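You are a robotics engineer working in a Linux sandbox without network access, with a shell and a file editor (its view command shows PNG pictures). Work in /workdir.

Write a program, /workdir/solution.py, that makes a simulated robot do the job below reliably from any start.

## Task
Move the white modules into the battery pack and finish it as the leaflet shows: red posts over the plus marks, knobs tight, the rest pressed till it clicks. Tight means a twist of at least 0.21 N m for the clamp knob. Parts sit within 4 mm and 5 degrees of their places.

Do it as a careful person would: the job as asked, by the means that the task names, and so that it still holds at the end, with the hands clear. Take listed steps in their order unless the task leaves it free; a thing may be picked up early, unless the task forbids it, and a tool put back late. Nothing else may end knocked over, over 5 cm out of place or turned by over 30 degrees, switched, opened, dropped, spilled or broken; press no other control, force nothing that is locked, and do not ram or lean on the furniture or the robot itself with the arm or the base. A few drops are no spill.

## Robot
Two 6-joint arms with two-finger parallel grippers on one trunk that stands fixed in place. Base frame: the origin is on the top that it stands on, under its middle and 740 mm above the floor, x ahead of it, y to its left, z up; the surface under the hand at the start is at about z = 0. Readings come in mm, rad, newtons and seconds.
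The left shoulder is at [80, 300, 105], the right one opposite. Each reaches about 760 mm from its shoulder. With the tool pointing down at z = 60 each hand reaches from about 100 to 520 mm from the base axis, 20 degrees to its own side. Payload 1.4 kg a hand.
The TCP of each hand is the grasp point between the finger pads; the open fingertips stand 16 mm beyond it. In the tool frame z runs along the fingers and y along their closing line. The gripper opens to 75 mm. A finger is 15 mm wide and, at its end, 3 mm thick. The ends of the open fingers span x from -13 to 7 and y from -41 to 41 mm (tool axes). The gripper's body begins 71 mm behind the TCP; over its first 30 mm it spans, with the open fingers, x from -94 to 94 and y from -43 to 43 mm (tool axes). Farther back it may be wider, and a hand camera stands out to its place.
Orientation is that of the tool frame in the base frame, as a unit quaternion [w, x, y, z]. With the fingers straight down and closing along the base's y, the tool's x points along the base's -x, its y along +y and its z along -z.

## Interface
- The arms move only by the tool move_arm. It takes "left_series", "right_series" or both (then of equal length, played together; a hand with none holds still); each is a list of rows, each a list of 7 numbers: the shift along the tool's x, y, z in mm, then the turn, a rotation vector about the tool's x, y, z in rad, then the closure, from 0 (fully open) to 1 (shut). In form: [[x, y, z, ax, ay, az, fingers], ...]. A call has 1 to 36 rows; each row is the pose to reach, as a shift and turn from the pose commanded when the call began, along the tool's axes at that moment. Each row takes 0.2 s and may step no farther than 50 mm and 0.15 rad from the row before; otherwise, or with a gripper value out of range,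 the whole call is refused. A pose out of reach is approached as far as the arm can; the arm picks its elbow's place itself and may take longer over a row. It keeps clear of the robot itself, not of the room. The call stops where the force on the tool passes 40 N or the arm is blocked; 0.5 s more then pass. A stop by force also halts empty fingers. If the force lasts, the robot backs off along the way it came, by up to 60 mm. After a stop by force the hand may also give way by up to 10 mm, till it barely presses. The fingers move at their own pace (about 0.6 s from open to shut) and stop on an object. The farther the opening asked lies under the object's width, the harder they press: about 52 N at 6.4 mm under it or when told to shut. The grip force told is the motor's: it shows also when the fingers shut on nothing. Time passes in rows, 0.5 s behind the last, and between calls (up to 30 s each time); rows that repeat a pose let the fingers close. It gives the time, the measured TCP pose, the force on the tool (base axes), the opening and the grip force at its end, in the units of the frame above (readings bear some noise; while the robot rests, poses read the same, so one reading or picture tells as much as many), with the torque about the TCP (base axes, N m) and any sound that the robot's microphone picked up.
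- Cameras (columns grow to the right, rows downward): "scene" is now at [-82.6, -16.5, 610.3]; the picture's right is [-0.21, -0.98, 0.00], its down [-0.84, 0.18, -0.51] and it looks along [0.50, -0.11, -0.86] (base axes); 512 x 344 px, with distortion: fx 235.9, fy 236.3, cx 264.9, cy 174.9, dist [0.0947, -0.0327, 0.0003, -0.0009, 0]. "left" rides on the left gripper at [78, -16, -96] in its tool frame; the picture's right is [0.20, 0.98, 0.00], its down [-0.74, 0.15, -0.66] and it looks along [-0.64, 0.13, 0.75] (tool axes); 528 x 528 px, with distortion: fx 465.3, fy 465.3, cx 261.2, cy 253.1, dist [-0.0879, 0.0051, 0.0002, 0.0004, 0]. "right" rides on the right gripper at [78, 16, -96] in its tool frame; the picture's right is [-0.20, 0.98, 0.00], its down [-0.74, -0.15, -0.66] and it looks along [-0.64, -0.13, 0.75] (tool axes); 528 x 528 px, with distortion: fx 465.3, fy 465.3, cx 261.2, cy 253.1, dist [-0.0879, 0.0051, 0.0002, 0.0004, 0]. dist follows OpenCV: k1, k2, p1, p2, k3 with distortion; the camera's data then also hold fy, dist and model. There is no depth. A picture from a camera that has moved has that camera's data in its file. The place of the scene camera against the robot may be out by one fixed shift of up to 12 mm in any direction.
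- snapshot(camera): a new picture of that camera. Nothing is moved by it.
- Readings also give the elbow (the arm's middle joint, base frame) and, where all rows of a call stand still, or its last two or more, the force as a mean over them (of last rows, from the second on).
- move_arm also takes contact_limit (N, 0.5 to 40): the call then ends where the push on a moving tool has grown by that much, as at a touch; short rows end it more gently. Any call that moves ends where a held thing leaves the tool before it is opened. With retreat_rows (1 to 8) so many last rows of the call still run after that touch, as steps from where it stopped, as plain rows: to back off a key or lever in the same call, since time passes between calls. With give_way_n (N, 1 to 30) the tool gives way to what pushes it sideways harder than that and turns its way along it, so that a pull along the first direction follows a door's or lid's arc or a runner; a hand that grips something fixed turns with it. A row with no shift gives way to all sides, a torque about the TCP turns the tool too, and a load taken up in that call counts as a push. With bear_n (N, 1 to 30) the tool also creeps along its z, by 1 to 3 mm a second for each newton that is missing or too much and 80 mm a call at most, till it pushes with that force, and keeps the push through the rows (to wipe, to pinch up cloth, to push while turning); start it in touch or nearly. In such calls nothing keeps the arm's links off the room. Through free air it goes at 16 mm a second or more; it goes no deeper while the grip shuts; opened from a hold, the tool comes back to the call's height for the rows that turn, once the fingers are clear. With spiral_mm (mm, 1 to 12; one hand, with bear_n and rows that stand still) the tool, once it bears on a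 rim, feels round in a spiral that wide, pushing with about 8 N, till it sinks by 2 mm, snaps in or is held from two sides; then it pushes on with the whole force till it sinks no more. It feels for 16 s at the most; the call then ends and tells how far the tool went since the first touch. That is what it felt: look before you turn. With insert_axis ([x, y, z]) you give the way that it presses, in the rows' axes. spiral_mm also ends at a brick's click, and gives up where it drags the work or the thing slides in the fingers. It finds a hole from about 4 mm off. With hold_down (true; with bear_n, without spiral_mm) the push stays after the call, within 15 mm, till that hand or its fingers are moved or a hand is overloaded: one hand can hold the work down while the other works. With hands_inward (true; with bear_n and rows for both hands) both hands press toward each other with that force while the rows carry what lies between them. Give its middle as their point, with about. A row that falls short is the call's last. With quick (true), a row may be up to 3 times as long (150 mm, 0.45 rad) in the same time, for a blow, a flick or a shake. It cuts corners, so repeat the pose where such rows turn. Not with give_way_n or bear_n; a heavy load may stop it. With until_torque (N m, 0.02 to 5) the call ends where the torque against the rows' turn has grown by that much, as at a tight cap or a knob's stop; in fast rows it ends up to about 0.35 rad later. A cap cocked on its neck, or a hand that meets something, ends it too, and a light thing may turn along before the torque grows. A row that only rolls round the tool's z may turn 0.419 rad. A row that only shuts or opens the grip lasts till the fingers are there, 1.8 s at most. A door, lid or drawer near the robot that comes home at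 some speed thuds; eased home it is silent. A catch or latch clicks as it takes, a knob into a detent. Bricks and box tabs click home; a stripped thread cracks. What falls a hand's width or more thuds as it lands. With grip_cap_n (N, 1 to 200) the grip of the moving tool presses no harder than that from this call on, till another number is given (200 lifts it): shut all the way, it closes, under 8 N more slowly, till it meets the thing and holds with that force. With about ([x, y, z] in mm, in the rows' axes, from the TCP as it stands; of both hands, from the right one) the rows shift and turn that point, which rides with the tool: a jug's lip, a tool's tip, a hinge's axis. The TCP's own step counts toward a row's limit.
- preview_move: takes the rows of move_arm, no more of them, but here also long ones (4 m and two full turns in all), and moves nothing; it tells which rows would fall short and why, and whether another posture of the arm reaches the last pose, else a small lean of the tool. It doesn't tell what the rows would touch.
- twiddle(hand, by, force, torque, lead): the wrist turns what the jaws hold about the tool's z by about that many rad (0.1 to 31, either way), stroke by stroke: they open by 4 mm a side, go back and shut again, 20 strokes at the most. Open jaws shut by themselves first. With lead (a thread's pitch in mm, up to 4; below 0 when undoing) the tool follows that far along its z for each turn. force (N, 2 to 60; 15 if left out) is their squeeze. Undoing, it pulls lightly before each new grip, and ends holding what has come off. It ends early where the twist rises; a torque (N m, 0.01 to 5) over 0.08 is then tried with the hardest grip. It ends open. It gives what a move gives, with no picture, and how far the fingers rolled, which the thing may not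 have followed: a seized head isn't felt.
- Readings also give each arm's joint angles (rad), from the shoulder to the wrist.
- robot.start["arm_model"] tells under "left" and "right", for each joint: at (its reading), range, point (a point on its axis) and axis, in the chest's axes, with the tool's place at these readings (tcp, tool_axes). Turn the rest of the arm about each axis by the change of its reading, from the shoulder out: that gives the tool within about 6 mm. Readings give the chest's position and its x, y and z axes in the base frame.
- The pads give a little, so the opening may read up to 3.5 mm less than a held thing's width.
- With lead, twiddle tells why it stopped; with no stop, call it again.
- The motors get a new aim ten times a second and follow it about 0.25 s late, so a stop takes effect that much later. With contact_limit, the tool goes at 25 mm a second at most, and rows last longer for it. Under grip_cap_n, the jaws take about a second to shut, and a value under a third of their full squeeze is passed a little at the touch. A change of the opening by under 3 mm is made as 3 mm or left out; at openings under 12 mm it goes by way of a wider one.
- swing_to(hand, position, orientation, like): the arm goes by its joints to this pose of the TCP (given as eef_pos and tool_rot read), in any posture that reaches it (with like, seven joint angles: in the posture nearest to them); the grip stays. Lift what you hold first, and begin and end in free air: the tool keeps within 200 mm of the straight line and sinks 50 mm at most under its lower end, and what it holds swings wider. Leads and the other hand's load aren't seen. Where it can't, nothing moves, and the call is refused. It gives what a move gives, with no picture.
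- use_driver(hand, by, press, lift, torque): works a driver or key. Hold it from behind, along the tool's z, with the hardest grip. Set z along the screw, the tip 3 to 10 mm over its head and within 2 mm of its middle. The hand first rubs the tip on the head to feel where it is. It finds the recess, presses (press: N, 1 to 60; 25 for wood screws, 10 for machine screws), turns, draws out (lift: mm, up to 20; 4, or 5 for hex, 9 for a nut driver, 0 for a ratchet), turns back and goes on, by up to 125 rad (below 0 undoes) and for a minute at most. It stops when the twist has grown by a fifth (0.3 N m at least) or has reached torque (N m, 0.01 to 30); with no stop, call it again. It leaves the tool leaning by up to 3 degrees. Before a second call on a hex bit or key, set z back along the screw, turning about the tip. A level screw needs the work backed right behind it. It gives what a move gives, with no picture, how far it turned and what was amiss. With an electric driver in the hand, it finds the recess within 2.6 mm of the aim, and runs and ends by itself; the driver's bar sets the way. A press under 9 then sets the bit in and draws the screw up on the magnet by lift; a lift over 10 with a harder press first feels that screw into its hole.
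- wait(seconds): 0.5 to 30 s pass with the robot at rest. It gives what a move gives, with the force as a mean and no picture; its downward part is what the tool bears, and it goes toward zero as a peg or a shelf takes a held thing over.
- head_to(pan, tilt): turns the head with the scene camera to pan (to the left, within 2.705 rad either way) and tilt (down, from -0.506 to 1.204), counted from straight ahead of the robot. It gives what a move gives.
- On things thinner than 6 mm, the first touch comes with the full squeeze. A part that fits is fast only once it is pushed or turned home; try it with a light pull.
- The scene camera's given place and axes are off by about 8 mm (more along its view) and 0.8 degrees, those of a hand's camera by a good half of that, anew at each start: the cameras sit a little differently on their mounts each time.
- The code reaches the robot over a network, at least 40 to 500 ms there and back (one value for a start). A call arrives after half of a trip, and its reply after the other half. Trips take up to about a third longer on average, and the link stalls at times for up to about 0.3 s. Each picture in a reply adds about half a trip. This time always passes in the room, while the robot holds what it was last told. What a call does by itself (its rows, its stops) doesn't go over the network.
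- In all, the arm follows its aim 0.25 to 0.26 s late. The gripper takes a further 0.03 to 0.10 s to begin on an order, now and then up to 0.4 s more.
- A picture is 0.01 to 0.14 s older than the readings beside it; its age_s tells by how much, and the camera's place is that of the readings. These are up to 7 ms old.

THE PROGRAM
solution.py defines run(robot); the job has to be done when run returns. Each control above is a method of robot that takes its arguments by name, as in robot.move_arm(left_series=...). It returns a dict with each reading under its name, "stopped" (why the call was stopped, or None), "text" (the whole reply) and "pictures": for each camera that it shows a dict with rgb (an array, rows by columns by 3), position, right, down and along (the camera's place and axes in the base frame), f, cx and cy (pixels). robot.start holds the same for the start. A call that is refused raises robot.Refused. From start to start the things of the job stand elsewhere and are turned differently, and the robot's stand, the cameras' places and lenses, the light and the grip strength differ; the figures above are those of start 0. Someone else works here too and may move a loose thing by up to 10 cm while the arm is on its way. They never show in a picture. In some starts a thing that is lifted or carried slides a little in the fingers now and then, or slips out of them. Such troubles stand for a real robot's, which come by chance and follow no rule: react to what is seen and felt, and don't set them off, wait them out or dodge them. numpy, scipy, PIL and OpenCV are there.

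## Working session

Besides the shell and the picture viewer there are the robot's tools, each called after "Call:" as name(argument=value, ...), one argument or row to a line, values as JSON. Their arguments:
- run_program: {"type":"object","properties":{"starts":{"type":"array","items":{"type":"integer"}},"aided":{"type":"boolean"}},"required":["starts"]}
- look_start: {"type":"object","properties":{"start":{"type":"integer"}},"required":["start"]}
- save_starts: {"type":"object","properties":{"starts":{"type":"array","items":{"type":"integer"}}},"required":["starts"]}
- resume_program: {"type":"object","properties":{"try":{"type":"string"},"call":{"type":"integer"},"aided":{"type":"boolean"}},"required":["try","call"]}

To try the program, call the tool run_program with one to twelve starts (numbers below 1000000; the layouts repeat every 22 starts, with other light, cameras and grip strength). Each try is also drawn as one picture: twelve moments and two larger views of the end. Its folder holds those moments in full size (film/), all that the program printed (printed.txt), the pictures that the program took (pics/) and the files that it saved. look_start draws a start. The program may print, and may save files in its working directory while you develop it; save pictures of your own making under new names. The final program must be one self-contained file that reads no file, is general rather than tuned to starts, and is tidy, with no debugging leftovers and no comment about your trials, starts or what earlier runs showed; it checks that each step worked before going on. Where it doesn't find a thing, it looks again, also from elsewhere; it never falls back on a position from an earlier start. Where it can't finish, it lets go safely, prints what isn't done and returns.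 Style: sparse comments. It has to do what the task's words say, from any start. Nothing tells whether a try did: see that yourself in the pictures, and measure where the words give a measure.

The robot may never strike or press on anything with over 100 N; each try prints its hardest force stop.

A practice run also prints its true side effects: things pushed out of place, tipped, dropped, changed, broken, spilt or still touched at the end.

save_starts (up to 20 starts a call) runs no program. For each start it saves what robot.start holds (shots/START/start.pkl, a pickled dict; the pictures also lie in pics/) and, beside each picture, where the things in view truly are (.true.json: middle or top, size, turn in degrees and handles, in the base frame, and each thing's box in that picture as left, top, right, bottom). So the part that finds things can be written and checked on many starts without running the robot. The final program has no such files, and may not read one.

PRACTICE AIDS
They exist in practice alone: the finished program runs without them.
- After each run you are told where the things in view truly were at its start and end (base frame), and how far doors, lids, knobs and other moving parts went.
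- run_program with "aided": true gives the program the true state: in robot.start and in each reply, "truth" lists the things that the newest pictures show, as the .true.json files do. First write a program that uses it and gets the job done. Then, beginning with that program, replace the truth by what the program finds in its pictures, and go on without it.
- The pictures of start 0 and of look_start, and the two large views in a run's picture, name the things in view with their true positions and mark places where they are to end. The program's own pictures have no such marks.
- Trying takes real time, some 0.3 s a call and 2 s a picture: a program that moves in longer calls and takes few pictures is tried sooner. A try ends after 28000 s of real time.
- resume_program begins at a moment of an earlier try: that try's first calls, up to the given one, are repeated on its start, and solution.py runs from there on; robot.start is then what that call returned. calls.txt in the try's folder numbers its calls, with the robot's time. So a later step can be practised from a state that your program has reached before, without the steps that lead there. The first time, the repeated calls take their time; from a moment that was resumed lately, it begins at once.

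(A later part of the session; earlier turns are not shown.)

```bash
cd /workdir; cat > kin0.py <<'E'
import pickle,numpy as np
from scipy.spatial.transform import Rotation as Ro
np.set_printoptions(precision=2,suppress=True,linewidth=150)
for s in (0,1,5):
  d=pickle.load(open(f'shots/{s}/start.pkl','rb'))
  for h in ('left','right'):
    m=d['arm_model'][h]
    P=np.array(m['point'],float);A=np.array(m['axis'],float);at=np.array(m['at'])
    tcp=np.array(m['tcp']);ax=np.array(m['tool_axes'])
    # bring to zero configuration
    q=np.array([0,0,0,0,0,np.pi/2,0])
    for i in range(7):
        if i==2: continue
        R=Ro.from_rotvec(A[i]/np.linalg.norm(A[i])*(q[i]-at[i])).as_matrix()
        for j in range(i+1,7):
            P[j]=P[i]+R@(P[j]-P[i]);A[j]=R@A[j]
        tcp=P[i]+R@(tcp-P[i]);ax=ax@R.T
    print(s,h);print(np.hstack([P,A]));print(tcp,ax.ravel())
E
python3 kin0.py | head -40; python3 -c "import numba" ; which gcc g++ cc; python3 --version; pip list 2>/dev/null
```

```text
0 left
[[ 60.   300.   -40.9    0.     0.    -1.  ]
 [ 80.   300.01   0.     0.     1.     0.  ]
 [ 80.   300.01   0.     0.     0.     0.  ]
 [ 80.03 300.   264.06   0.     1.     0.  ]
 [ 20.   300.   509.01   0.     1.    -0.  ]
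 [-19.47 300.03 583.09  -1.     0.     0.  ]
 [ 19.98 299.97 618.32  -0.    -0.    -1.  ]]
[ 63.99 300.01 749.34] [ 1. -0. -0.  0.  1.  0.  0.  0.  1.]
0 right
[[  60.   -300.    -40.9     0.      0.      1.  ]
 [  79.99 -299.94    0.      0.      1.      0.  ]
 [  79.99 -299.94    0.      0.      0.      0.  ]
 [  79.97 -299.97  263.98    0.      1.      0.  ]
 [  19.89 -299.94  509.04    0.      1.      0.  ]
 [ -19.57 -299.93  583.07    1.     -0.     -0.  ]
 [  19.95 -299.93  618.34    0.      0.      1.  ]]
[  64.01 -299.99  749.33] [ 1. -0. -0.  0.  1. -0.  0.  0.  1.]
1 left
[[ 60.   300.   -40.9    0.     0.    -1.  ]
 [ 80.   300.01   0.     0.     1.     0.  ]
 [ 80.   300.01   0.     0.     0.     0.  ]
 [ 79.97 300.01 264.05   0.     1.     0.  ]
 [ 19.93 300.   509.01   0.     1.    -0.  ]
 [-19.65 300.03 583.06  -1.     0.    -0.  ]
 [ 19.91 300.02 618.31   0.    -0.    -1.  ]]
[ 63.85 300.03 749.3 ] [ 1. -0.  0.  0.  1. -0. -0.  0.  1.]
1 right
[[  60.   -300.    -40.9     0.      0.      1.  ]
 [  80.01 -299.96    0.      0.      1.      0.  ]
 [  80.01 -299.96    0.      0.      0.      0.  ]
 [  80.01 -300.02  263.99    0.      1.      0.  ]
 [  19.99 -299.95  508.99    0.      1.     -0.  ]
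 [ -19.47 -300.05  583.04    1.     -0.     -0.  ]
 [  20.   -299.98  618.32   -0.     -0.      1.  ]]
[  64.07 -300.02  749.31] [ 1.  0.  0.  0.  1. -0. -0. -0.  1.]
5 left
[[ 60.   300.   -40.9    0.     0.    -1.  ]
 [ 80.   299.93   0.     0.     1.     0.  ]
 [ 80.   299.93   0.     0.     0.     0.  ]
Python 3.13.15Traceback (most recent call last):
  File "<string>", line 1, in <module>
    import numba
ModuleNotFoundError: No module named 'numba'
which: no gcc in (/usr/local/sbin:/usr/local/bin:/usr/sbin:/usr/bin:/sbin:/bin)
which: no g++ in (/usr/local/sbin:/usr/local/bin:/usr/sbin:/usr/bin:/sbin:/bin)
which: no cc in (/usr/local/sbin:/usr/local/bin:/usr/sbin:/usr/bin:/sbin:/bin)
```

```bash
cd /workdir; mkdir -p src; cat > src/a_base.py <<'E'
import math
import numpy as np
import cv2
from scipy.spatial.transform import Rotation

HANDS = ("left", "right")
SIDE = {"left": 1.0, "right": -1.0}
DEG = math.pi / 180


def rot(v):
    return cv2.Rodrigues(np.asarray(v, float).reshape(3, 1))[0]


def rotvec(R):
    return Rotation.from_matrix(R).as_rotvec()


def rx(a):
    c, s = math.cos(a), math.sin(a)
    return np.array([[1, 0, 0], [0, c, -s], [0, s, c]])


def ry(a):
    c, s = math.cos(a), math.sin(a)
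    return np.array([[c, 0, s], [0, 1, 0], [-s, 0, c]])


def rz(a):
    c, s = math.cos(a), math.sin(a)
    return np.array([[c, -s, 0], [s, c, 0], [0, 0, 1]])


def pose(p=(0, 0, 0), R=None):
    T = np.eye(4)
    T[:3, 3] = p
    if R is not None:
        T[:3, :3] = R
    return T


def flat(x, y, yaw, z=0.0):
    return pose((x, y, z), rz(yaw))


def inv(T):
    return pose(-T[:3, :3].T @ T[:3, 3], T[:3, :3].T)


def apply(T, P):
    return np.asarray(P, float) @ T[:3, :3].T + T[:3, 3]


def shifted(T, d):
    return pose(T[:3, 3] + d, T[:3, :3])


def yaw_of(T):
    return math.atan2(T[1, 0] - T[0, 1], T[0, 0] + T[1, 1])


def wrap(a, period=2 * math.pi):
    return (a + period / 2) % period - period / 2


def unit(v):
    v = np.asarray(v, float)
    return v / (np.linalg.norm(v) + 1e-12)


def angle_between(A, B):
    return math.acos(min(1.0, max(-1.0, (np.trace(A[:3, :3].T @ B[:3, :3]) - 1) / 2)))


def blend(A, B, s):
    return pose(A[:3, 3] + s * (B[:3, 3] - A[:3, 3]), A[:3, :3] @ rot(s * rotvec(A[:3, :3].T @ B[:3, :3])))


def from_quat(q):
    return Rotation.from_quat([q[1], q[2], q[3], q[0]]).as_matrix()


def to_quat(R):
    x, y, z, w = Rotation.from_matrix(R).as_quat()
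    return [float(w), float(x), float(y), float(z)]


# Arm kinematics. Joints: pan, shoulder, elbow, wrist pitch, wrist yaw, roll; signs as for the right arm.

UPPER, FORE, FORE_BEND, WRIST = 264.0, math.hypot(245, 60), math.atan2(60, 245), 74.0
TOOL = np.array([44.0, 0.0, 166.3])
Q_LOW = np.array([-2.58, -1.535, 0.035, -1.535, -1.535, -2.059])
Q_HIGH = np.array([2.58, 2.059, 3.054, 1.535, 1.535, 2.059])


def arm_foot(hand):
    return np.array([60.0, 300.0 * SIDE[hand], 0.0])


def joints_of(hand, read):
    s = -SIDE[hand]
    return np.array([s * read[0], read[1], read[3], read[4], s * (read[5] - math.pi / 2), s * read[6]])


def joints_as_read(hand, q):
    s = -SIDE[hand]
    return [float(v) for v in (s * q[0], q[1], 0, q[2], q[3], s * q[4] + math.pi / 2, s * q[5])]


def chain(hand, q):
    """The frames of the six joints and of the tool."""
    steps = (pose(arm_foot(hand) + (0, 0, 105), rz(q[0])), pose((20, 0, 0), ry(q[1])), pose((0, 0, UPPER), ry(q[2])),
             pose((-60, 0, 245), ry(q[3])), pose((0, 0, WRIST), rx(q[4])), pose((0, 0, 0), rz(q[5])), pose(TOOL))
    frames, T = [], np.eye(4)
    for step in steps:
        T = T @ step
        frames.append(T)
    return frames


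def fk(hand, q):
    return chain(hand, q)[-1]


def ik(hand, T):
    """Joint angles for a tool pose, and how far (rad) they stay inside the arm's limits."""
    R = T[:3, :3]
    w = T[:3, 3] - R @ TOOL - arm_foot(hand)
    pan = math.atan2(w[1], w[0])
    M = rz(-pan) @ R
    pitch = math.atan2(M[0, 2], M[2, 2]) % (2 * math.pi)
    r = math.hypot(w[0], w[1]) - 20 - WRIST * math.sin(pitch)
    h = w[2] - 105 - WRIST * math.cos(pitch)
    c = (r * r + h * h - UPPER ** 2 - FORE ** 2) / (2 * UPPER * FORE)
    bend = math.acos(min(1.0, max(-1.0, c)))
    shoulder = math.atan2(r, h) - math.atan2(FORE * math.sin(bend), UPPER + FORE * math.cos(bend))
    elbow = bend + FORE_BEND
    q = np.array([pan, shoulder, elbow, pitch - shoulder - elbow,
                  -math.asin(min(1.0, max(-1.0, M[1, 2]))), math.atan2(M[1, 0], M[1, 1])])
    stretch = 0.5 * (bend - 0.3) if c < 1 else -0.15 - (c - 1)
    return q, min(float(np.min(q - Q_LOW)), float(np.min(Q_HIGH - q)), stretch)


def down(yaw, lean=0.0):
    """Tool axes for fingers pointing down, the camera behind them looking toward yaw, the tips leaning that way."""
    return rz(yaw) @ ry(math.pi - lean)
E
cat > t1.py <<'E'
exec(open('src/a_base.py').read())
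import pickle
np.set_printoptions(precision=3,suppress=True,linewidth=150)
for s in (0,1,5):
  d=pickle.load(open(f'shots/{s}/start.pkl','rb'))
  for h in HANDS:
    q=joints_of(h,d[h+'_joint angles']);T=fk(h,q)
    Tm=pose(d[h+'_eef_pos'],from_quat(d[h+'_tool_rot']))
    print(T[:3,3]-Tm[:3,3],angle_between(T,Tm),ik(h,Tm),q)
    p=d['pictures'][h];C=pose(p['position'],np.array([p['right'],p['down'],p['along']]).T)
    print((inv(Tm)@C)[:3].ravel(),p['f'],p['cx'],p['cy'],p['dist'])
d=pickle.load(open(f'shots/0/start.pkl','rb'));p=d['pictures']['scene']
K=np.array([[p['f'],0,p['cx']],[0,p['fy'],p['cy']],[0,0,1]])
for uv in [(216,112),(328,93),(193,4),(331,-2)]:
    n=cv2.undistortPoints(np.array([[uv]],float),K,p['dist'])[0,0]
    r=n[0]*p['right']+n[1]*p['down']+p['along']
    print(p['position']-r*p['position'][2]/r[2], r)
E
python3 t1.py
```

```text
[ 0.047  0.32  -0.17 ] 0.00221021896452211 (array([-0.01 ,  0.433,  1.323,  1.377,  0.02 , -0.017]), 0.1575527864818691) [-0.01   0.435  1.321  1.379  0.019 -0.017]
[  0.202  -0.739  -0.643  78.43    0.98    0.151   0.133 -15.931  -0.001  -0.657   0.754 -95.326] 465.3 261.2 253.1 [-0.088  0.005  0.     0.     0.   ]
[-0.55   0.557 -0.043] 0.0031237444136075557 (array([-1.09 ,  0.399,  1.377,  1.371,  0.006, -1.07 ]), 0.16373311307072247) [-1.091  0.396  1.381  1.37   0.005 -1.068]
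[ -0.206  -0.737  -0.644  78.127   0.979  -0.155  -0.136  16.345   0.     -0.658   0.753 -98.045] 465.3 261.2 253.1 [-0.088  0.005  0.     0.     0.   ]
[-0.159  0.005 -0.112] 0.0016198399908521966 (array([-0.01 ,  0.437,  1.31 ,  1.396,  0.022, -0.016]), 0.13885368795137576) [-0.01   0.436  1.312  1.395  0.021 -0.017]
[  0.203  -0.737  -0.644  78.787   0.979   0.152   0.134 -16.83   -0.001  -0.658   0.753 -95.29 ] 465.3 261.2 253.1 [-0.088  0.005  0.     0.     0.   ]
[ 0.378 -0.039  0.411] 0.003453819866095211 (array([-1.026,  0.04 ,  1.789,  1.336,  0.004, -1.014]), 0.19876396659252582) [-1.026  0.038  1.789  1.335  0.003 -1.014]
[ -0.203  -0.737  -0.644  77.978   0.979  -0.152  -0.135  16.558   0.001  -0.658   0.753 -98.276] 465.3 261.2 253.1 [-0.088  0.005  0.     0.     0.   ]
[ 0.075 -0.257 -0.466] 0.001709093199991713 (array([-0.011,  0.434,  1.332,  1.373,  0.022, -0.019]), 0.1622155345911802) [-0.012  0.435  1.333  1.372  0.021 -0.021]
[  0.205  -0.738  -0.643  77.931   0.979   0.154   0.135 -15.98   -0.001  -0.657   0.754 -95.521] 465.3 261.2 253.1 [-0.088  0.005  0.     0.     0.   ]
[ 0.167  0.123 -0.185] 0.0024050857239726617 (array([ 0.011,  0.446,  1.289,  1.417, -0.02 ,  0.013]), 0.11842867487167696) [ 0.012  0.447  1.288  1.417 -0.019  0.012]
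[ -0.201  -0.738  -0.643  78.514   0.98   -0.151  -0.133  16.111   0.001  -0.657   0.754 -97.816] 465.3 261.2 253.1 [-0.088  0.005  0.     0.     0.   ]
[563.192  23.272   0.   ] [ 0.765  0.047 -0.723]
[ 572.333 -396.037    0.   ] [ 0.733 -0.425 -0.684]
[1306.281   50.542    0.   ] [ 1.144  0.055 -0.503]
[1221.89  -635.595    0.   ] [ 1.048 -0.498 -0.49 ]
```

```bash
cd /workdir; cat > src/x_explore.py <<'E'
import os, sys, time, pickle
CAM = {"left": pose((78.3,-16.2,-95.4), np.array([[0.203,-0.738,-0.643],[0.979,0.152,0.134],[0,-0.657,0.754]])),
       "right": pose((78.2,16.3,-98.0), np.array([[-0.203,-0.738,-0.643],[0.979,-0.152,-0.134],[0,-0.657,0.754]]))}
def view_pose(hand, target, dist, yaw, lean, uv=(0,-0.1)):
    R = down(yaw, lean)
    C = pose((0,0,0),R) @ CAM[hand]
    d = C[:3,:3] @ unit((uv[0],uv[1],1))
    return pose(np.asarray(target,float) - d*dist - C[:3,3], R)
def swing(robot, hand, T):
    q,m = ik(hand,T)
    try:
        r = robot.swing_to(hand=hand, position=[float(v) for v in T[:3,3]], orientation=to_quat(T[:3,:3]), like=joints_as_read(hand,q))
    except robot.Refused as e:
        print('refused', e, m); return None
    Tm = pose(r[hand+'_eef_pos'], from_quat(r[hand+'_tool_rot']))
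    print('swing',hand,'margin %.2f'%m,T[:3,3].round(1),(Tm[:3,3]-T[:3,3]).round(1),(rotvec(Tm[:3,:3]@T[:3,:3].T)/DEG).round(2),r['stopped'],r['t'])
    return r
E
cat > src/x_run.py <<'E'
def run(robot):
    print(os.getcwd(), os.listdir('.'), sys.version, os.cpu_count(), os.path.exists('/workdir/src'))
    print([a for a in dir(robot) if not a.startswith('_')])
    t0=time.time()
    r=robot.move_arm(left_series=[[0,0,-25,0,0,0,0],[0,0,-50,0,0,0,0]], right_series=[[0,0,-25,0,0,0,0],[0,0,-50,0,0,0,0]])
    print(r['text'], list(r.keys()), list(r.get('pictures',{}).keys()), time.time()-t0)
    t0=time.time()
    r=robot.snapshot(camera='scene'); print(r['text'], list(r.keys()), time.time()-t0)
    r=robot.preview_move(left_series=[[0,0,-50,0,0,0,0],[-300,0,-50,0,0,0,0]]); print(r['text'])
    swing(robot,'right',pose((330,-300,220),down(0,0.5)))
    for z in (330,210,90):
        for y in (-330,-230,-130,-40):
            x=570+z*0.26
            T=view_pose('right',(x,y,z),260 if z>100 else 270,0.0 if y<-150 else 0.3,0.65 if z>100 else 0.35,(0,-0.12))
            if swing(robot,'right',T):
                t0=time.time(); robot.snapshot(camera='right'); print('snap',time.time()-t0)
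    r=robot.head_to(pan=0.0,tilt=0.5); print(r['text'], list(r.get('pictures',{}).keys()))
    r=robot.wait(seconds=1.0); print(r['text'])
E
cat src/a_base.py src/x_explore.py src/x_run.py > solution.py
python3 - <<'E'
exec(open('/workdir/solution.py').read())
for z in (330,210,90):
    for y in (-330,-230,-130,-40):
        x=570+z*0.26
        T=view_pose('right',(x,y,z),260 if z>100 else 270,0.0 if y<-150 else 0.3,0.65 if z>100 else 0.35,(0,-0.12))
        print(T[:3,3].round(),ik('right',T)[1])
E
```

```text
[ 533. -316.  384.] -0.8867755699386201
[ 533. -216.  384.] -0.9354028478576909
[ 535. -153.  384.] -1.0106873083868284
[535. -63. 384.] -1.2157508000445212
[ 502. -316.  264.] 0.17481409791134847
[ 502. -216.  264.] 0.13292604766410102
[ 504. -153.  264.] 0.05538948331381768
[504. -63. 264.] -0.27055370423818925
[ 484. -315.  184.] 0.19794768851807998
[ 484. -215.  184.] 0.16214548156755337
[ 485. -148.  184.] 0.06701418693262817
[485. -58. 184.] -0.2955402341962011
```

```bash
cd /workdir; cat > src/x_run.py <<'E'
def views():
    for z,lean in ((310,1.0),(200,0.7),(90,0.45)):
        for y in (-330,-230,-130,-40):
            x=570+z*0.26
            yield view_pose('right',(x,y,z),290,{-330:-0.05,-230:0.1,-130:0.3,-40:0.45}[y],lean,(0,-0.15))
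def run(robot):
    print(os.getcwd(), os.listdir('.'), sys.version, os.cpu_count(), os.path.exists('/workdir/src'))
    print([a for a in dir(robot) if not a.startswith('_')])
    t0=time.time()
    r=robot.move_arm(left_series=[[0,0,-25,0,0,0,0],[0,0,-50,0,0,0,0]], right_series=[[0,0,-25,0,0,0,0],[0,0,-50,0,0,0,0]])
    print(r['text'], list(r.keys()), list(r.get('pictures',{}).keys()), time.time()-t0)
    t0=time.time()
    r=robot.snapshot(camera='scene'); print(r['text'], list(r.keys()), time.time()-t0)
    r=robot.preview_move(left_series=[[0,0,-50,0,0,0,0],[-300,0,-50,0,0,0,0]]); print(r['text'])
    swing(robot,'right',pose((380,-300,220),down(0,0.5)))
    for T in views():
        if swing(robot,'right',T):
            t0=time.time(); robot.snapshot(camera='right'); print('snap',time.time()-t0)
    r=robot.head_to(pan=0.0,tilt=0.5); print(r['text'], list(r.get('pictures',{}).keys()))
    r=robot.wait(seconds=1.0); print(r['text'])
E
cat src/a_base.py src/x_explore.py src/x_run.py > solution.py
python3 - <<'E'
exec(open('/workdir/solution.py').read())
for T in views():
    print(T[:3,3].round(),ik('right',T)[1])
E
```

```text
[ 488. -306.  327.] 0.35718503045732364
[ 486. -231.  327.] 0.3486245272764946
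[ 490. -163.  327.] 0.307188181894117
[497. -97. 327.] 0.22409794501204575
[ 472. -307.  264.] 0.3237910602833377
[ 470. -230.  264.] 0.3123065714051789
[ 473. -160.  264.] 0.25701375965830675
[479. -92. 264.] 0.1412651393644261
[ 464. -308.  190.] 0.3554499020633711
[ 462. -228.  190.] 0.34175210034764014
[ 464. -154.  190.] 0.2748029017890108
[469. -83. 190.] 0.13533854750377947
```

Call:
run_program(
  starts=[0],
)

```text
start 0: the program ran to its end; ended at 30 s after 30 calls; force stops 0; side effects: none; picture: runs/003_start0/film.png
truly, at the start (base frame, mm): pack chassis middle [293.0, -150.0, 42.0], turned 95.0 degrees; pack module middle [167.0, 98.0, 36.0], turned -110.0 degrees; pack module middle [284.0, 208.0, 36.0], turned -100.0 degrees; pack module middle [427.0, 112.0, 36.0], turned -103.0 degrees; pack module middle [636.0, 200.0, 36.0], turned -49.0 degrees; cooling spacer middle [449.0, -369.0, 47.0], turned -94.0 degrees; cooling spacer middle [446.0, -413.0, 47.0], turned -94.0 degrees; cooling spacer middle [443.0, -457.0, 47.0], turned -94.0 degrees; cooling spacer middle [441.0, -501.0, 47.0], turned -94.0 degrees; cooling spacer middle [438.0, -545.0, 47.0], turned -94.0 degrees; clamp frame middle [477.0, -137.0, 18.0], turned -97.0 degrees; clamp knob middle [348.0, -430.0, 15.0], turned 135.0 degrees; clamp knob middle [306.0, -609.0, 15.0], turned 11.0 degrees; busbar link middle [395.0, -650.0, 9.0], turned -166.0 degrees; busbar link middle [250.0, -429.0, 9.0], turned -180.0 degrees; busbar link middle [604.0, -516.0, 9.0], turned 148.0 degrees
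truly, at the end (base frame, mm): pack chassis middle [293.0, -150.0, 42.0], turned 95.0 degrees; pack module middle [284.0, 208.0, 36.0], turned -100.0 degrees; pack module middle [427.0, 112.0, 36.0], turned -103.0 degrees; pack module middle [636.0, 200.0, 36.0], turned -49.0 degrees; cooling spacer middle [449.0, -369.0, 47.0], turned -94.0 degrees; cooling spacer middle [438.0, -545.0, 47.0], turned -94.0 degrees; clamp frame middle [477.0, -137.0, 18.0], turned -97.0 degrees; clamp knob middle [306.0, -609.0, 15.0], turned 11.0 degrees; busbar link middle [395.0, -650.0, 9.0], turned -166.0 degrees; terminal cap middle [252.0, -646.0, 11.0], turned -161.0 degrees; terminal cap middle [256.0, -540.0, 11.0], turned 158.0 degrees; cell monitor middle [255.0, 301.0, 14.0], turned 66.0 degrees; service plug middle [395.0, 360.0, 13.0], turned -45.0 degrees; plug stand middle [360.0, 285.0, 9.0], turned -90.0 degrees; frame rest middle [477.0, -137.0, 7.0], turned -97.0 degrees; leaflet middle [647.0, -196.0, 133.0], turned -89.0 degrees
5667870044708252
swing right margin 0.32 [ 471.6 -306.9  264.1] [13.2 -3.3 -3.3] [-0.61 -0.99  0.46] None 12.7
snap 0.7181453704833984
swing right margin 0.31 [ 469.9 -229.6  264.1] [ 3.7  3.5 -1. ] [ 0.45 -0.7   1.5 ] None 14.6
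snap 0.5746946334838867
swing right margin 0.26 [ 472.8 -159.8  264.1] [ 2.3 -1.   3.1] [ 0.78 -1.19 -1.06] None 16.4
snap 0.5995326042175293
swing right margin 0.14 [479.  -91.8 264.1] [ 2.  -0.3  3.2] [ 0.73 -1.09 -1.14] None 18.2
snap 0.6758828163146973
swing right margin 0.36 [ 463.6 -307.9  189.5] [ 4.8 -5.8 -9.2] [-0.19  1.17 -1.3 ] None 20.3
snap 0.6080605983734131
swing right margin 0.34 [ 461.7 -227.5  189.5] [-1.   2.  -5.6] [0.36 0.68 1.3 ] None 22.1
snap 0.5816714763641357
swing right margin 0.27 [ 463.9 -153.8  189.5] [0.9 1.1 3.4] [ 0.83 -1.44 -0.77] None 23.9
snap 0.6597797870635986
swing right margin 0.14 [468.9 -82.8 189.5] [2.5 2.6 4.2] [ 1.18 -1.57 -0.83] None 25.8
snap 0.6289465427398682
t: 28.1
left_eef_pos: [401.6, 292.2, 156.0]
left_tool_rot: [0.015, -0.003, 1.0, -0.01]
left_contact_force: [-2.4, -0.2, -1.4]
left_torque: [0.0, -0.06, 0.01]
left_finger_gap: 75.0
left_grasp_force: 0.1
left_joint angles: [0.01, 0.44, 0.0, 1.157, 1.515, 1.552, 0.017]
left_elbow: [192.1, 297.9, 344.2]
right_eef_pos: [469.5, -81.3, 193.9]
right_tool_rot: [0.229, -0.21, 0.949, 0.054]
right_contact_force: [-6.8, -3.4, -5.2]
right_torque: [0.07, -0.03, -0.08]
right_finger_gap: 75.0
right_grasp_force: 0.0
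right_joint angles: [0.492, 0.569, 0.0, 0.834, 1.265, 1.59, 0.052]
right_elbow: [203.0, -223.1, 327.0]
chest position: [-0.1, -0.1, 105.2]
chest axes: [[1.0, 0.0, 0.0], [0.0, 1.0, 0.0], [0.0, 0.0, 1.0]]
head pan, tilt: [0.0, 0.501] []
t: 30.0
left_eef_pos: [401.6, 292.2, 156.0]
left_tool_rot: [0.015, -0.003, 1.0, -0.01]
left_contact_force: [-2.2, 0.7, -2.2]
left_mean force: [-2.46, -0.15, -1.3]
left_torque: [0.02, -0.04, -0.02]
left_finger_gap: 75.0
left_grasp_force: 0.1
left_joint angles: [0.01, 0.44, 0.0, 1.157, 1.515, 1.552, 0.017]
left_elbow: [192.1, 297.9, 344.2]
right_eef_pos: [469.6, -81.3, 194.0]
right_tool_rot: [0.229, -0.21, 0.949, 0.054]
right_contact_force: [-6.4, -3.4, -4.7]
right_mean force: [-6.47, -3.11, -4.81]
right_torque: [0.08, -0.09, -0.03]
right_finger_gap: 75.0
right_grasp_force: 0.0
right_joint angles: [0.492, 0.569, 0.0, 0.833, 1.265, 1.59, 0.052]
right_elbow: [203.0, -223.1, 327.0]
chest position: [-0.1, -0.1, 105.2]
chest axes: [[1.0, 0.0, 0.0], [0.0, 1.0, 0.0], [0.0, 0.0, 1.0]]
head pan, tilt: [0.0, 0.501]
```

```bash
cd /workdir; ls runs/003_start0 runs/003_start0/pics; head -70 runs/003_start0/printed.txt; cat runs/003_start0/calls.txt | head -8; cat runs/003_start0/pics/*right.json | head -c 900
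```

```text
runs/003_start0:
calls.txt
film
film.png
pics
printed.txt
solution.py

runs/003_start0/pics:
000_left.json
000_left.png
000_right.json
000_right.png
000_scene.json
000_scene.png
002_scene.json
002_scene.png
006_right.json
006_right.png
009_right.json
009_right.png
011_right.json
011_right.png
013_right.json
013_right.png
016_right.json
016_right.png
018_right.json
018_right.png
020_right.json
020_right.png
023_right.json
023_right.png
025_right.json
025_right.png
027_right.json
027_right.png
030_right.json
030_right.png
032_right.json
032_right.png
/workdir/runs/003_start0 ['.link', 'solution.py', 'printed.txt', 'pics'] 3.13.15 (main, Aug  5 2026, 12:25:43) [GCC 15.3.0] 2 True
['Refused', 'start']
t: 1.1
left_eef_pos: [403.9, 292.3, 155.2]
left_tool_rot: [0.019, -0.003, 1.0, -0.009]
left_contact_force: [-5.2, 0.1, -2.5]
left_torque: [0.02, -0.14, 0.01]
left_finger_gap: 75.0
left_grasp_force: 0.0
left_joint angles: [0.01, 0.436, 0.0, 1.162, 1.503, 1.552, 0.017]
left_elbow: [192.1, 298.0, 344.0]
left hand out of reach, approached as far as the arm can: row 2 (row 2: joint 4 at its end (1 is at the shoulder); short by 12.0 mm and 0.0 rad)
right_eef_pos: [189.3, -633.8, 158.6]
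right_tool_rot: [0.005, 0.011, 1.0, -0.015]
right_contact_force: [-1.8, 4.7, -1.9]
right_torque: [-0.07, -0.03, -0.02]
right_finger_gap: 75.0
right_grasp_force: 0.0
right_joint angles: [-1.091, 0.398, 0.0, 1.21, 1.503, 1.576, -1.068]
right_elbow: [117.0, -409.1, 347.9]
right hand out of reach, approached as far as the arm can: row 2 (row 2: joint 4 at its end (1 is at the shoulder); short by 10.0 mm and 0.0 rad)
left joints allow a turn about the tool's z of: [2.094, -2.094]
right joints allow a turn about the tool's z of: [0.175, -0.873]
chest position: [-0.1, -0.1, 105.2]
chest axes: [[1.0, 0.0, 0.0], [0.0, 1.0, 0.0], [0.0, 0.0, 1.0]]
head pan, tilt: [-0.209, 1.031] ['stopped', 'text', 't', 'left_eef_pos', 'left_tool_rot', 'left_contact_force', 'left_torque', 'left_finger_gap', 'left_grasp_force', 'left_joint angles', 'left_elbow', 'left hand out of reach, approached as far as the arm can', 'right_eef_pos', 'right_tool_rot', 'right_contact_force', 'right_torque', 'right_finger_gap', 'right_grasp_force', 'right_joint angles', 'right_elbow', 'right hand out of reach, approached as far as the arm can', "left joints allow a turn about the tool's z of", "right joints allow a turn about the tool's z of", 'chest position', 'chest axes', 'head pan, tilt', 'pictures'] [] 0.39086389541625977
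taken ['stopped', 'text', 'taken', 'pictures'] 0.6415345668792725
left hand would fall short: row 1, 2 (row 1: joint 4 at its end (1 is at the shoulder); short by 50.0 mm and 0.0 rad; no clear posture reaches the last pose from here)
swing right margin 0.37 [ 380. -300.  220.] [-3.5 -1.3 -1.1] [-0.62  1.69  2.44] None 4.0
swing right margin 0.36 [ 488.1 -306.3  326.5] [-12.5   2.6  -2.6] [-0.11  1.76  1.47] None 5.3
snap 0.7299187183380127
swing right margin 0.35 [ 486.4 -230.8  326.5] [-9.2  1.2 -8.1] [-0.27  2.15  1.5 ] None 7.1
snap 0.7084963321685791
swing right margin 0.31 [ 489.8 -163.4  326.5] [-7.5 -5.8 -6.9] [-0.11  1.67 -1.39] None 8.9
snap 0.6174168586730957
swing right margin 0.22 [496.6 -97.1 326.5] [-3.  -4.1 -3.7] [ 0.11  0.63 -1.43] None 10.7
snap 0.5667870044708252
swing right margin 0.32 [ 471.6 -306.9  264.1] [13.2 -3.3 -3.3] [-0.61 -0.99  0.46] None 12.7
snap 0.7181453704833984
swing right margin 0.31 [ 469.9 -229.6  264.1] [ 3.7  3.5 -1. ] [ 0.45 -0.7   1.5 ] None 14.6
snap 0.5746946334838867
swing right margin 0.26 [ 472.8 -159.8  264.1] [ 2.3 -1.   3.1] [ 0.78 -1.19 -1.06] None 16.4
snap 0.5995326042175293
swing right margin 0.14 [479.  -91.8 264.1] [ 2.  -0.3  3.2] [ 0.73 -1.09 -1.14] None 18.2
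snap 0.6758828163146973
swing right margin 0.36 [ 463.6 -307.9  189.5] [ 4.8 -5.8 -9.2] [-0.19  1.17 -1.3 ] None 20.3
snap 0.6080605983734131
swing right margin 0.34 [ 461.7 -227.5  189.5] [-1.   2.  -5.6] [0.36 0.68 1.3 ] None 22.1
snap 0.5816714763641357
swing right margin 0.27 [ 463.9 -153.8  189.5] [0.9 1.1 3.4] [ 0.83 -1.44 -0.77] None 23.9
snap 0.6597797870635986
swing right margin 0.14 [468.9 -82.8 189.5] [2.5 2.6 4.2] [ 1.18 -1.57 -0.83] None 25.8
snap 0.6289465427398682
t: 28.1
left_eef_pos: [401.6, 292.2, 156.0]
left_tool_rot: [0.015, -0.003, 1.0, -0.01]
left_contact_force: [-2.4, -0.2, -1.4]
left_torque: [0.0, -0.06, 0.01]
left_finger_gap: 75.0
left_grasp_force: 0.1
left_joint angles: [0.01, 0.44, 0.0, 1.157, 1.515, 1.552, 0.017]
left_elbow: [192.1, 297.9, 344.2]
right_eef_pos: [469.5, -81.3, 193.9]
right_tool_rot: [0.229, -0.21, 0.949, 0.054]
right_contact_force: [-6.8, -3.4, -5.2]
right_torque: [0.07, -0.03, -0.08]
right_finger_gap: 75.0
right_grasp_force: 0.0
right_joint angles: [0.492, 0.569, 0.0, 0.834, 1.265, 1.59, 0.052]
right_elbow: [203.0, -223.1, 327.0]
1 1.1 s move_arm
2 1.6 s snapshot
3 2.1 s preview_move
4 4.0 s swing_to
5 5.3 s swing_to
6 5.7 s snapshot
7 7.1 s swing_to
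8 7.5 s snapshot
{"position": [110.8, -612.8, 215.9], "right": [0.2253, 0.9743, 0.0001], "down": [0.7385, -0.171, 0.6522], "along": [0.6355, -0.1468, -0.7581], "f": 465.3, "cx": 261.2, "cy": 253.1, "fy": 465.3, "dist": [-0.0879, 0.0051, 0.0002, 0.0004, 0], "model": "radial", "age_s": 0.022}{"position": [356.4, -284.8, 312.9], "right": [0.1458, 0.9757, 0.1633], "down": [-0.1297, -0.1448, 0.9809], "along": [0.9808, -0.1642, 0.1054], "f": 465.3, "cx": 261.2, "cy": 253.1, "fy": 465.3, "dist": [-0.0879, 0.0051, 0.0002, 0.0004, 0], "model": "radial", "age_s": 0.042}{"position": [353.3, -229.3, 311.1], "right": [-0.0009, 0.9868, 0.1623], "down": [-0.1043, -0.1616, 0.9813], "along": [0.9945, -0.016, 0.1031], "f": 465.3, "cx": 261.2, "cy": 253.1, "fy": 465.3, "dist": [-0.0879, 0.0051, 0.0002, 0.0004, 0], "model": "radial", "age_s": 0.021}{"position": [359.5, -187.2, 312.5], "right": [-0.158, 0.9723, 0.1719], "dow
```

```bash
cd /workdir; cat > mont.py <<'E'
import sys,cv2,numpy as np,os
# usage: mont.py out cols scale rot files...
out,cols,scale,rot=sys.argv[1],int(sys.argv[2]),float(sys.argv[3]),int(sys.argv[4])
ims=[]
for f in sys.argv[5:]:
    im=cv2.imread(f)
    if rot and im.shape[0]==im.shape[1]: im=im[::-1,::-1].copy()
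    im=cv2.resize(im,None,fx=scale,fy=scale,interpolation=cv2.INTER_CUBIC if scale>1 else cv2.INTER_AREA)
    cv2.putText(im,os.path.basename(f)[:-4],(3,14),0,0.5,(0,255,255),1)
    ims.append(im)
H=max(i.shape[0] for i in ims);W=max(i.shape[1] for i in ims)
ims=[cv2.copyMakeBorder(i,0,H-i.shape[0],0,W-i.shape[1],cv2.BORDER_CONSTANT) for i in ims]
while len(ims)%cols: ims.append(np.zeros_like(ims[0]))
cv2.imwrite(out,np.vstack([np.hstack(ims[i:i+cols]) for i in range(0,len(ims),cols)]))
E
python3 mont.py v/m.png 4 0.75 1 $(ls runs/003_start0/pics/0*right.png | tail -12)
```

```text
(no output)
```

View /workdir/v/m.png

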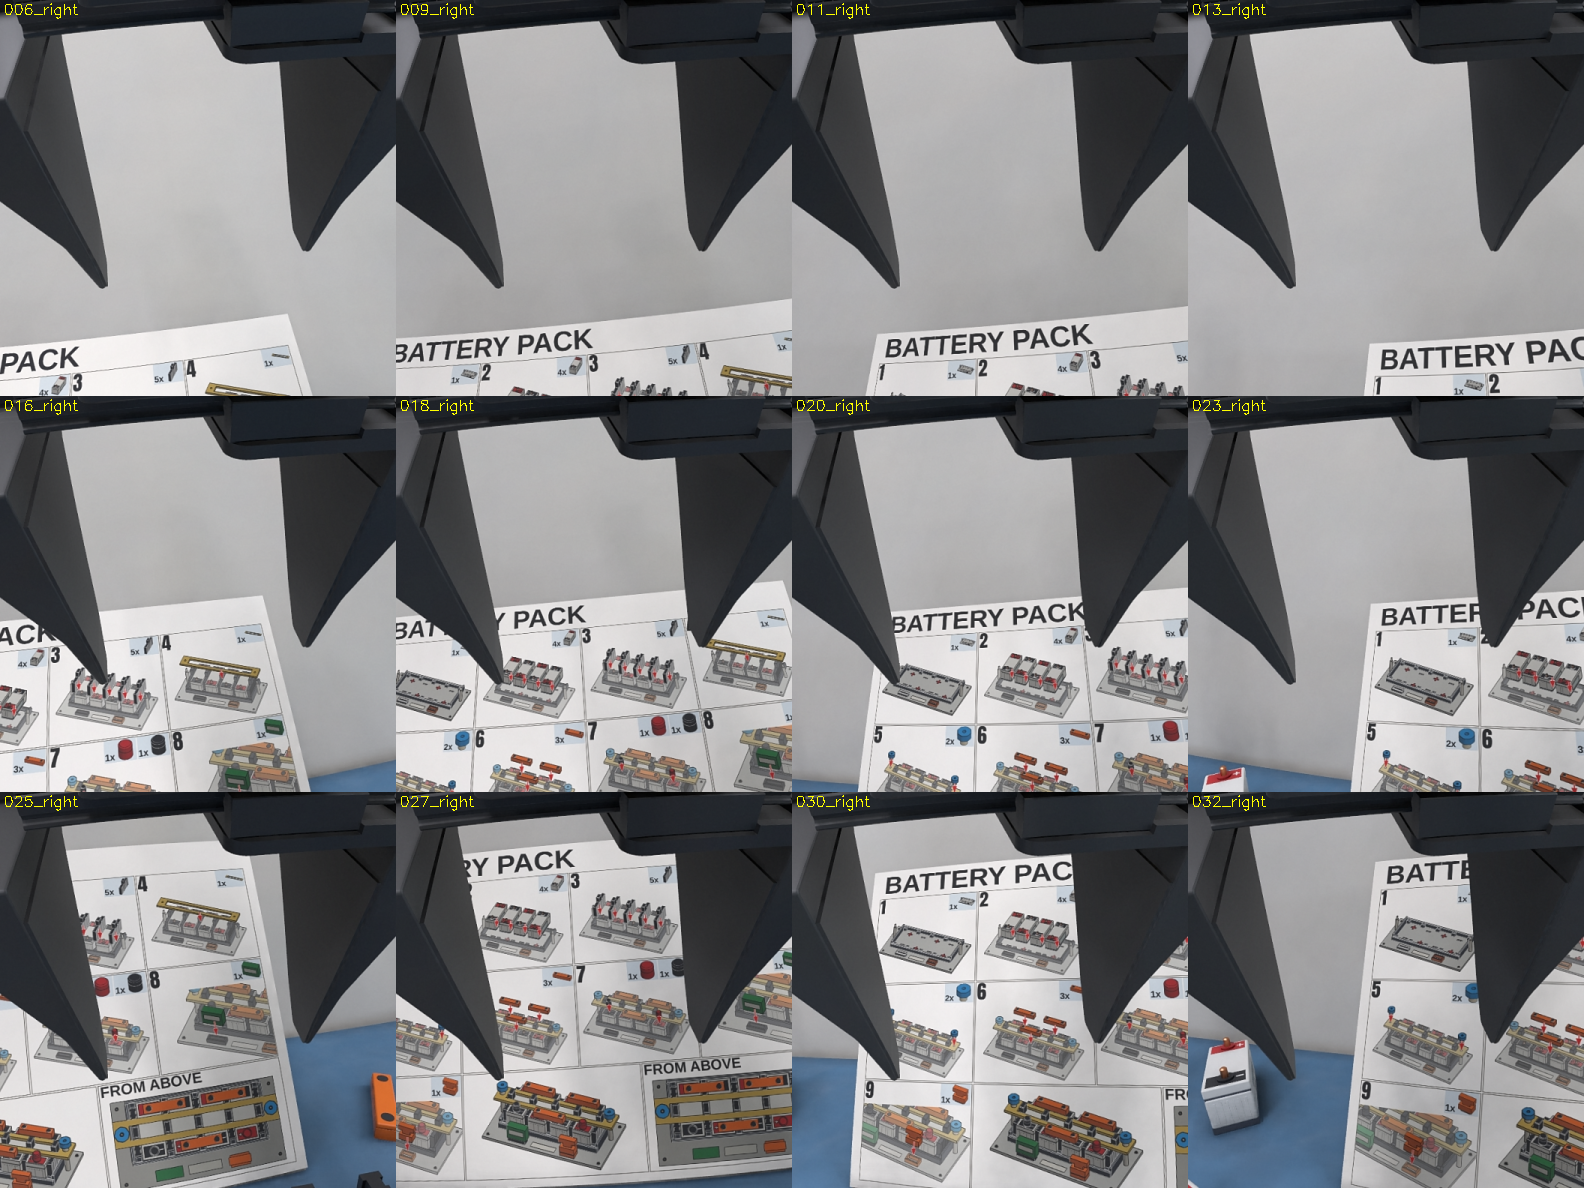

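```bash
cd /workdir; cat >> src/x_explore.py <<'E'
def cur(r,hand): return pose(r[hand+'_eef_pos'], from_quat(r[hand+'_tool_rot']))
def shots(robot,hand,lst,safe=None):
    for (tg,dist,yaw,lean,uv) in lst:
        T=view_pose(hand,tg,dist,yaw,lean,uv)
        q,m=ik(hand,T)
        if robot is None:
            print(hand,tg,T[:3,3].round(),'%.2f'%m); continue
        if m<0: continue
        if swing(robot,hand,T):
            robot.wait(seconds=0.5)
            robot.snapshot(camera=hand)
E
cat > src/x_run.py <<'E'
U=(0,-0.15)
R1=[((612,-330,50),200,0,0.35,U),((620,-230,60),210,0.15,0.4,U),((620,-70,60),210,0.4,0.4,U),((655,-340,150),200,0,0.7,U),((650,-200,140),200,0.2,0.65,U),((680,-200,210),200,0.2,0.8,U),
    ((445,-450,50),260,-0.3,0,U),((445,-400,50),240,-1.2,0,U),((445,-500,50),250,0.9,0,U),((445,-450,50),260,-0.3,-0.4,(0,-0.3)),((449,-369,50),200,-1.4,0.1,(0,0)),
    ((348,-430,15),220,-0.3,0,U),((300,-600,15),200,-0.8,0,U),((250,-429,9),190,-0.6,-0.3,U),((256,-540,9),170,-0.8,-0.4,U),((395,-650,9),170,-0.8,0.2,U),
    ((293,-150,10),330,0.3,-0.3,U),((293,-240,10),230,0.1,-0.3,U),((293,-60,10),230,0.5,-0.3,U),((293,-150,10),300,1.5,0,U),((360,-150,10),200,0.2,-0.2,U),((360,-220,10),170,0.2,0.1,U),((350,-80,10),170,0.2,0.1,U),
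    ((300,-310,40),200,-1.2,0,U),((230,-200,10),200,0.0,-0.5,U),
    ((477,-137,20),280,0.3,0,U),((460,-280,20),180,0.1,0,U),((460,-280,20),180,1.0,0.2,U),
    ]
L1=[((284,208,50),230,-0.3,0,U),((284,208,50),230,-1.3,0,U),((427,112,50),230,-0.4,-0.3,U),((427,112,50),220,-1.5,0.2,U),((427,112,40),220,-0.2,0.3,U),
    ((255,301,14),200,0,-0.3,U),((255,301,14),180,1.2,0,U),((255,301,14),170,-0.3,0,U),((395,360,14),180,0,-0.3,U),((395,360,14),160,0.8,0.2,U),((395,360,14),160,-0.7,0.2,U),((360,285,9),200,0,-0.2,U),
    ((280,10,30),230,-1.2,0,U),((490,20,20),200,-0.6,0.1,U)]
def run(robot):
    swing(robot,'right',pose((380,-400,220),down(0,0.5)))
    shots(robot,'right',R1)
    swing(robot,'right',pose((300,-500,220),down(-0.5,0.5)))
    shots(robot,'left',L1)
E
cat src/a_base.py src/x_explore.py src/x_run.py > solution.py
python3 - <<'E'
exec(open('/workdir/solution.py').read())
shots(None,'right',R1);shots(None,'left',L1)
E
```

```text
right (612, -330, 50) [ 562. -324.  107.] 0.07
right (620, -230, 60) [ 559. -232.  120.] 0.10
right (620, -70, 60) [562. -87. 120.] -0.30
right (655, -340, 150) [ 589. -334.  187.] 0.19
right (650, -200, 140) [ 586. -207.  180.] 0.11
right (680, -200, 210) [ 611. -208.  240.] -0.17
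right (445, -450, 50) [ 393. -421.  171.] -0.13
right (445, -400, 50) [ 437. -351.  154.] -0.06
right (445, -500, 50) [ 403. -535.  163.] -0.18
right (445, -450, 50) [ 475. -453.  188.] -1.09
right (449, -369, 50) [ 450. -313.   98.] 0.22
right (348, -430, 15) [ 314. -411.  102.] 0.29
right (300, -600, 15) [ 285. -577.   86.] 0.24
right (250, -429, 9) [ 251. -424.   75.] 0.17
right (256, -540, 9) [ 263. -544.   55.] -0.05
right (395, -650, 9) [ 383. -634.   51.] 0.23
right (293, -150, 10) [ 251. -142.  210.] -0.39
right (293, -240, 10) [ 280. -232.  114.] 0.02
right (293, -60, 10) [278. -58. 114.] -0.16
right (293, -150, 10) [ 271. -228.  165.] 0.05
right (360, -150, 10) [ 347. -147.   85.] 0.08
right (360, -220, 10) [ 344. -221.   54.] 0.57
right (350, -80, 10) [334. -81.  54.] 0.50
right (300, -310, 40) [ 295. -283.  111.] 0.27
right (230, -200, 10) [ 240. -194.   85.] 0.04
right (477, -137, 20) [ 407. -144.  158.] -0.16
right (460, -280, 20) [ 443. -278.   74.] 0.22
right (460, -280, 20) [ 443. -301.   69.] 0.44
left (284, 208, 50) [240. 212. 149.] 0.12
left (284, 208, 50) [264. 247. 149.] 0.12
left (427, 112, 50) [413. 108. 157.] -0.59
left (427, 112, 50) [415. 166. 131.] 0.17
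left (427, 112, 40) [364. 117. 115.] 0.51
left (255, 301, 14) [251. 295.  92.] 0.14
left (255, 301, 14) [252. 284.  70.] 0.41
left (255, 301, 14) [244. 302.  62.] 0.46
left (395, 360, 14) [396. 356.  73.] -0.06
left (395, 360, 14) [386. 349.  52.] 0.63
left (395, 360, 14) [384. 368.  52.] 0.59
left (360, 285, 9) [348. 279.  86.] 0.13
left (280, 10, 30) [256.  47. 129.] 0.14
left (490, 20, 20) [459.  35.  90.] -0.26
```

```bash
cd /workdir; cat >> src/x_explore.py <<'E'
def feasible(hand,T,about=None,m0=0.06):
    about = T[:3,3] if about is None else np.asarray(about,float)
    d = about-arm_foot(hand); axis=unit((d[1],-d[0],0))
    for a in sorted(np.arange(-0.5,1.3,0.04),key=abs):
        M=pose(about,rot(axis*a))@pose(-about)@T
        if ik(hand,M)[1]>m0: return M
    return None
class Arm:
    def __init__(s,robot,hand):
        s.robot,s.hand=robot,hand; s.r=robot.start; s.cmd=cur(robot.start,hand); s.grip=0.0
    def follow(s,poses,**kw):
        for i in range(0,len(poses),36):
            rows=[]
            for T in poses[i:i+36]:
                D=inv(s.cmd)@T
                rows.append([float(v) for v in (*D[:3,3],*rotvec(D[:3,:3]),s.grip)])
            s.r=s.robot.move_arm(**{s.hand+'_series':rows},**kw)
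            s.cmd=poses[i:i+36][-1]
            for k in s.r:
                if 'out of reach' in k: print(k,s.r[k])
            if s.r['stopped']:
                print('STOP',s.r['stopped']); s.cmd=cur(s.r,s.hand); return False
        return True
    def line(s,A,B,step=35,turn=0.12):
        n=max(1,int(math.ceil(max(np.linalg.norm(A[:3,3]-B[:3,3])/step,angle_between(A,B)/turn))))
        return [blend(A,B,(i+1)/n) for i in range(n)]
    def arc(s,A,B):
        qa,qb=ik(s.hand,A)[0],ik(s.hand,B)[0]
        out=[A]
        for t in np.linspace(0,1,201)[1:]:
            T=fk(s.hand,qa+t*(qb-qa))
            if t==1 or np.linalg.norm(T[:3,3]-out[-1][:3,3])>35 or angle_between(T,out[-1])>0.11: out.append(T)
        return out[1:]
    def hop(s,T,z=190):
        A=feasible(s.hand,shifted(s.cmd,(0,0,max(0,z-s.cmd[2,3]))))
        B=feasible(s.hand,shifted(T,(0,0,max(0,z-T[2,3]))))
        return s.follow(s.line(s.cmd,A)+s.arc(A,B)+s.line(B,T,25)+[T,T])
def shots(arm,lst,hand=None):
    hand=hand or arm.hand
    for (tg,dist,yaw,lean,uv) in lst:
        T=feasible(hand,view_pose(hand,tg,dist,yaw,lean,uv),tg)
        if arm is None:
            print(hand,tg,None if T is None else (T[:3,3].round(),T[:3,2].round(2))); continue
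        if T is None: continue
        arm.hop(T)
        Tm=cur(arm.r,hand)
        print(tg,(Tm[:3,3]-T[:3,3]).round(1),(rotvec(Tm[:3,:3]@T[:3,:3].T)/DEG).round(2),arm.r['t'])
        arm.robot.snapshot(camera=hand)
E
python3 - <<'E'
s=open('/workdir/src/x_run.py').read()
s=s[:s.index('def run')]+'''
def run(robot):
    R=Arm(robot,'right');L=Arm(robot,'left')
    shots(R,R1)
    R.hop(pose((300,-500,220),down(-0.5,0.5)))
    shots(L,L1)
'''
s=s.replace("((449,-369,50),200,-1.4,0.1,(0,0))","((449,-369,60),220,-1.4,0.0,(0,0))").replace("((360,-220,10),170,0.2,0.1,U),((350,-80,10),170,0.2,0.1,U)","((360,-220,10),190,0.2,0.0,U),((350,-80,10),190,0.2,0.0,U)").replace("((395,360,14),160,0.8,0.2,U),((395,360,14),160,-0.7,0.2,U)","((395,360,14),175,0.8,0.2,U),((395,360,14),175,-0.7,0.2,U)").replace("((255,301,14),170,-0.3,0,U)","((255,301,14),180,0.3,0.2,U)")
open('/workdir/src/x_run.py','w').write(s)
E
cat src/a_base.py src/x_explore.py src/x_run.py > solution.py
python3 - <<'E'
exec(open('/workdir/solution.py').read())
shots(None,R1,'right');shots(None,L1,'left')
E
```

```text
right (612, -330, 50) (array([ 561., -324.,  106.]), array([ 0.36, -0.  , -0.93]))
right (620, -230, 60) (array([ 558., -232.,  119.]), array([ 0.4 ,  0.06, -0.91]))
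right (620, -70, 60) (array([556., -90., 114.]), array([ 0.44,  0.19, -0.88]))
right (655, -340, 150) (array([ 588., -334.,  185.]), array([ 0.66, -0.  , -0.75]))
right (650, -200, 140) (array([ 585., -207.,  179.]), array([ 0.61,  0.12, -0.78]))
right (680, -200, 210) (array([ 609., -208.,  236.]), array([ 0.74,  0.15, -0.65]))
right (445, -450, 50) (array([ 382., -417.,  165.]), array([ 0.09, -0.04, -1.  ]))
right (445, -400, 50) (array([ 427., -349.,  152.]), array([ 0.1 , -0.03, -1.  ]))
right (445, -500, 50) (array([ 393., -530.,  160.]), array([ 0.09, -0.05, -1.  ]))
right (445, -450, 50) (array([ 400., -424.,  182.]), array([ 0.16, -0.09, -0.98]))
right (449, -369, 60) (array([ 450., -304.,  128.]), array([ 0.02, -0.  , -1.  ]))
right (348, -430, 15) (array([ 313., -411.,  102.]), array([ 0.02, -0.01, -1.  ]))
right (300, -600, 15) (array([ 284., -576.,   85.]), array([ 0.01, -0.02, -1.  ]))
right (250, -429, 9) (array([ 249., -423.,   75.]), array([-0.23,  0.16, -0.96]))
right (256, -540, 9) (array([ 260., -540.,   56.]), array([-0.21,  0.21, -0.96]))
right (395, -650, 9) (array([ 382., -633.,   51.]), array([ 0.15, -0.16, -0.98]))
right (293, -150, 10) (array([ 184., -185.,  180.]), array([ 0.07,  0.14, -0.99]))
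right (293, -240, 10) (array([ 274., -234.,  113.]), array([-0.24, -0.02, -0.97]))
right (293, -60, 10) (array([265., -71., 111.]), array([-0.14, -0.02, -0.99]))
right (293, -150, 10) (array([ 268., -230.,  164.]), array([ 0.02,  0.01, -1.  ]))
right (360, -150, 10) (array([ 345., -148.,   84.]), array([-0.18, -0.03, -0.98]))
right (360, -220, 10) (array([ 337., -220.,   72.]), array([ 0.02,  0.01, -1.  ]))
right (350, -80, 10) (array([327., -81.,  72.]), array([ 0.02,  0.01, -1.  ]))
right (300, -310, 40) (array([ 294., -283.,  110.]), array([ 0.02, -0.  , -1.  ]))
right (230, -200, 10) (array([ 236., -197.,   86.]), array([-0.43,  0.03, -0.9 ]))
right (477, -137, 20) (array([ 394., -148.,  151.]), array([ 0.09,  0.04, -1.  ]))
right (460, -280, 20) (array([ 442., -278.,   73.]), array([ 0.02,  0.  , -1.  ]))
right (460, -280, 20) (array([ 442., -301.,   69.]), array([ 0.13,  0.17, -0.98]))
left (284, 208, 50) (array([239., 213., 148.]), array([ 0.02, -0.01, -1.  ]))
left (284, 208, 50) (array([262., 248., 148.]), array([ 0.02, -0.01, -1.  ]))
left (427, 112, 50) (array([378., 126., 145.]), array([ 0.06, -0.06, -1.  ]))
left (427, 112, 50) (array([414., 167., 130.]), array([ 0.03, -0.21, -0.98]))
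left (427, 112, 40) (array([363., 117., 114.]), array([ 0.31, -0.07, -0.95]))
left (255, 301, 14) (array([249., 295.,  92.]), array([-0.28,  0.  , -0.96]))
left (255, 301, 14) (array([251., 284.,  70.]), array([ 0.02,  0.  , -1.  ]))
left (255, 301, 14) (array([229., 289.,  65.]), array([ 0.21,  0.06, -0.98]))
left (395, 360, 14) (array([390., 355.,  72.]), array([-0.2 ,  0.02, -0.98]))
left (395, 360, 14) (array([380., 341.,  62.]), array([ 0.16,  0.15, -0.98]))
left (395, 360, 14) (array([374., 373.,  62.]), array([ 0.17, -0.12, -0.98]))
left (360, 285, 9) (array([347., 279.,  86.]), array([-0.18, -0.  , -0.98]))
left (280, 10, 30) (array([255.,  48., 128.]), array([ 0.01, -0.02, -1.  ]))
left (490, 20, 20) (array([453.,  38.,  86.]), array([ 0.17, -0.11, -0.98]))
```

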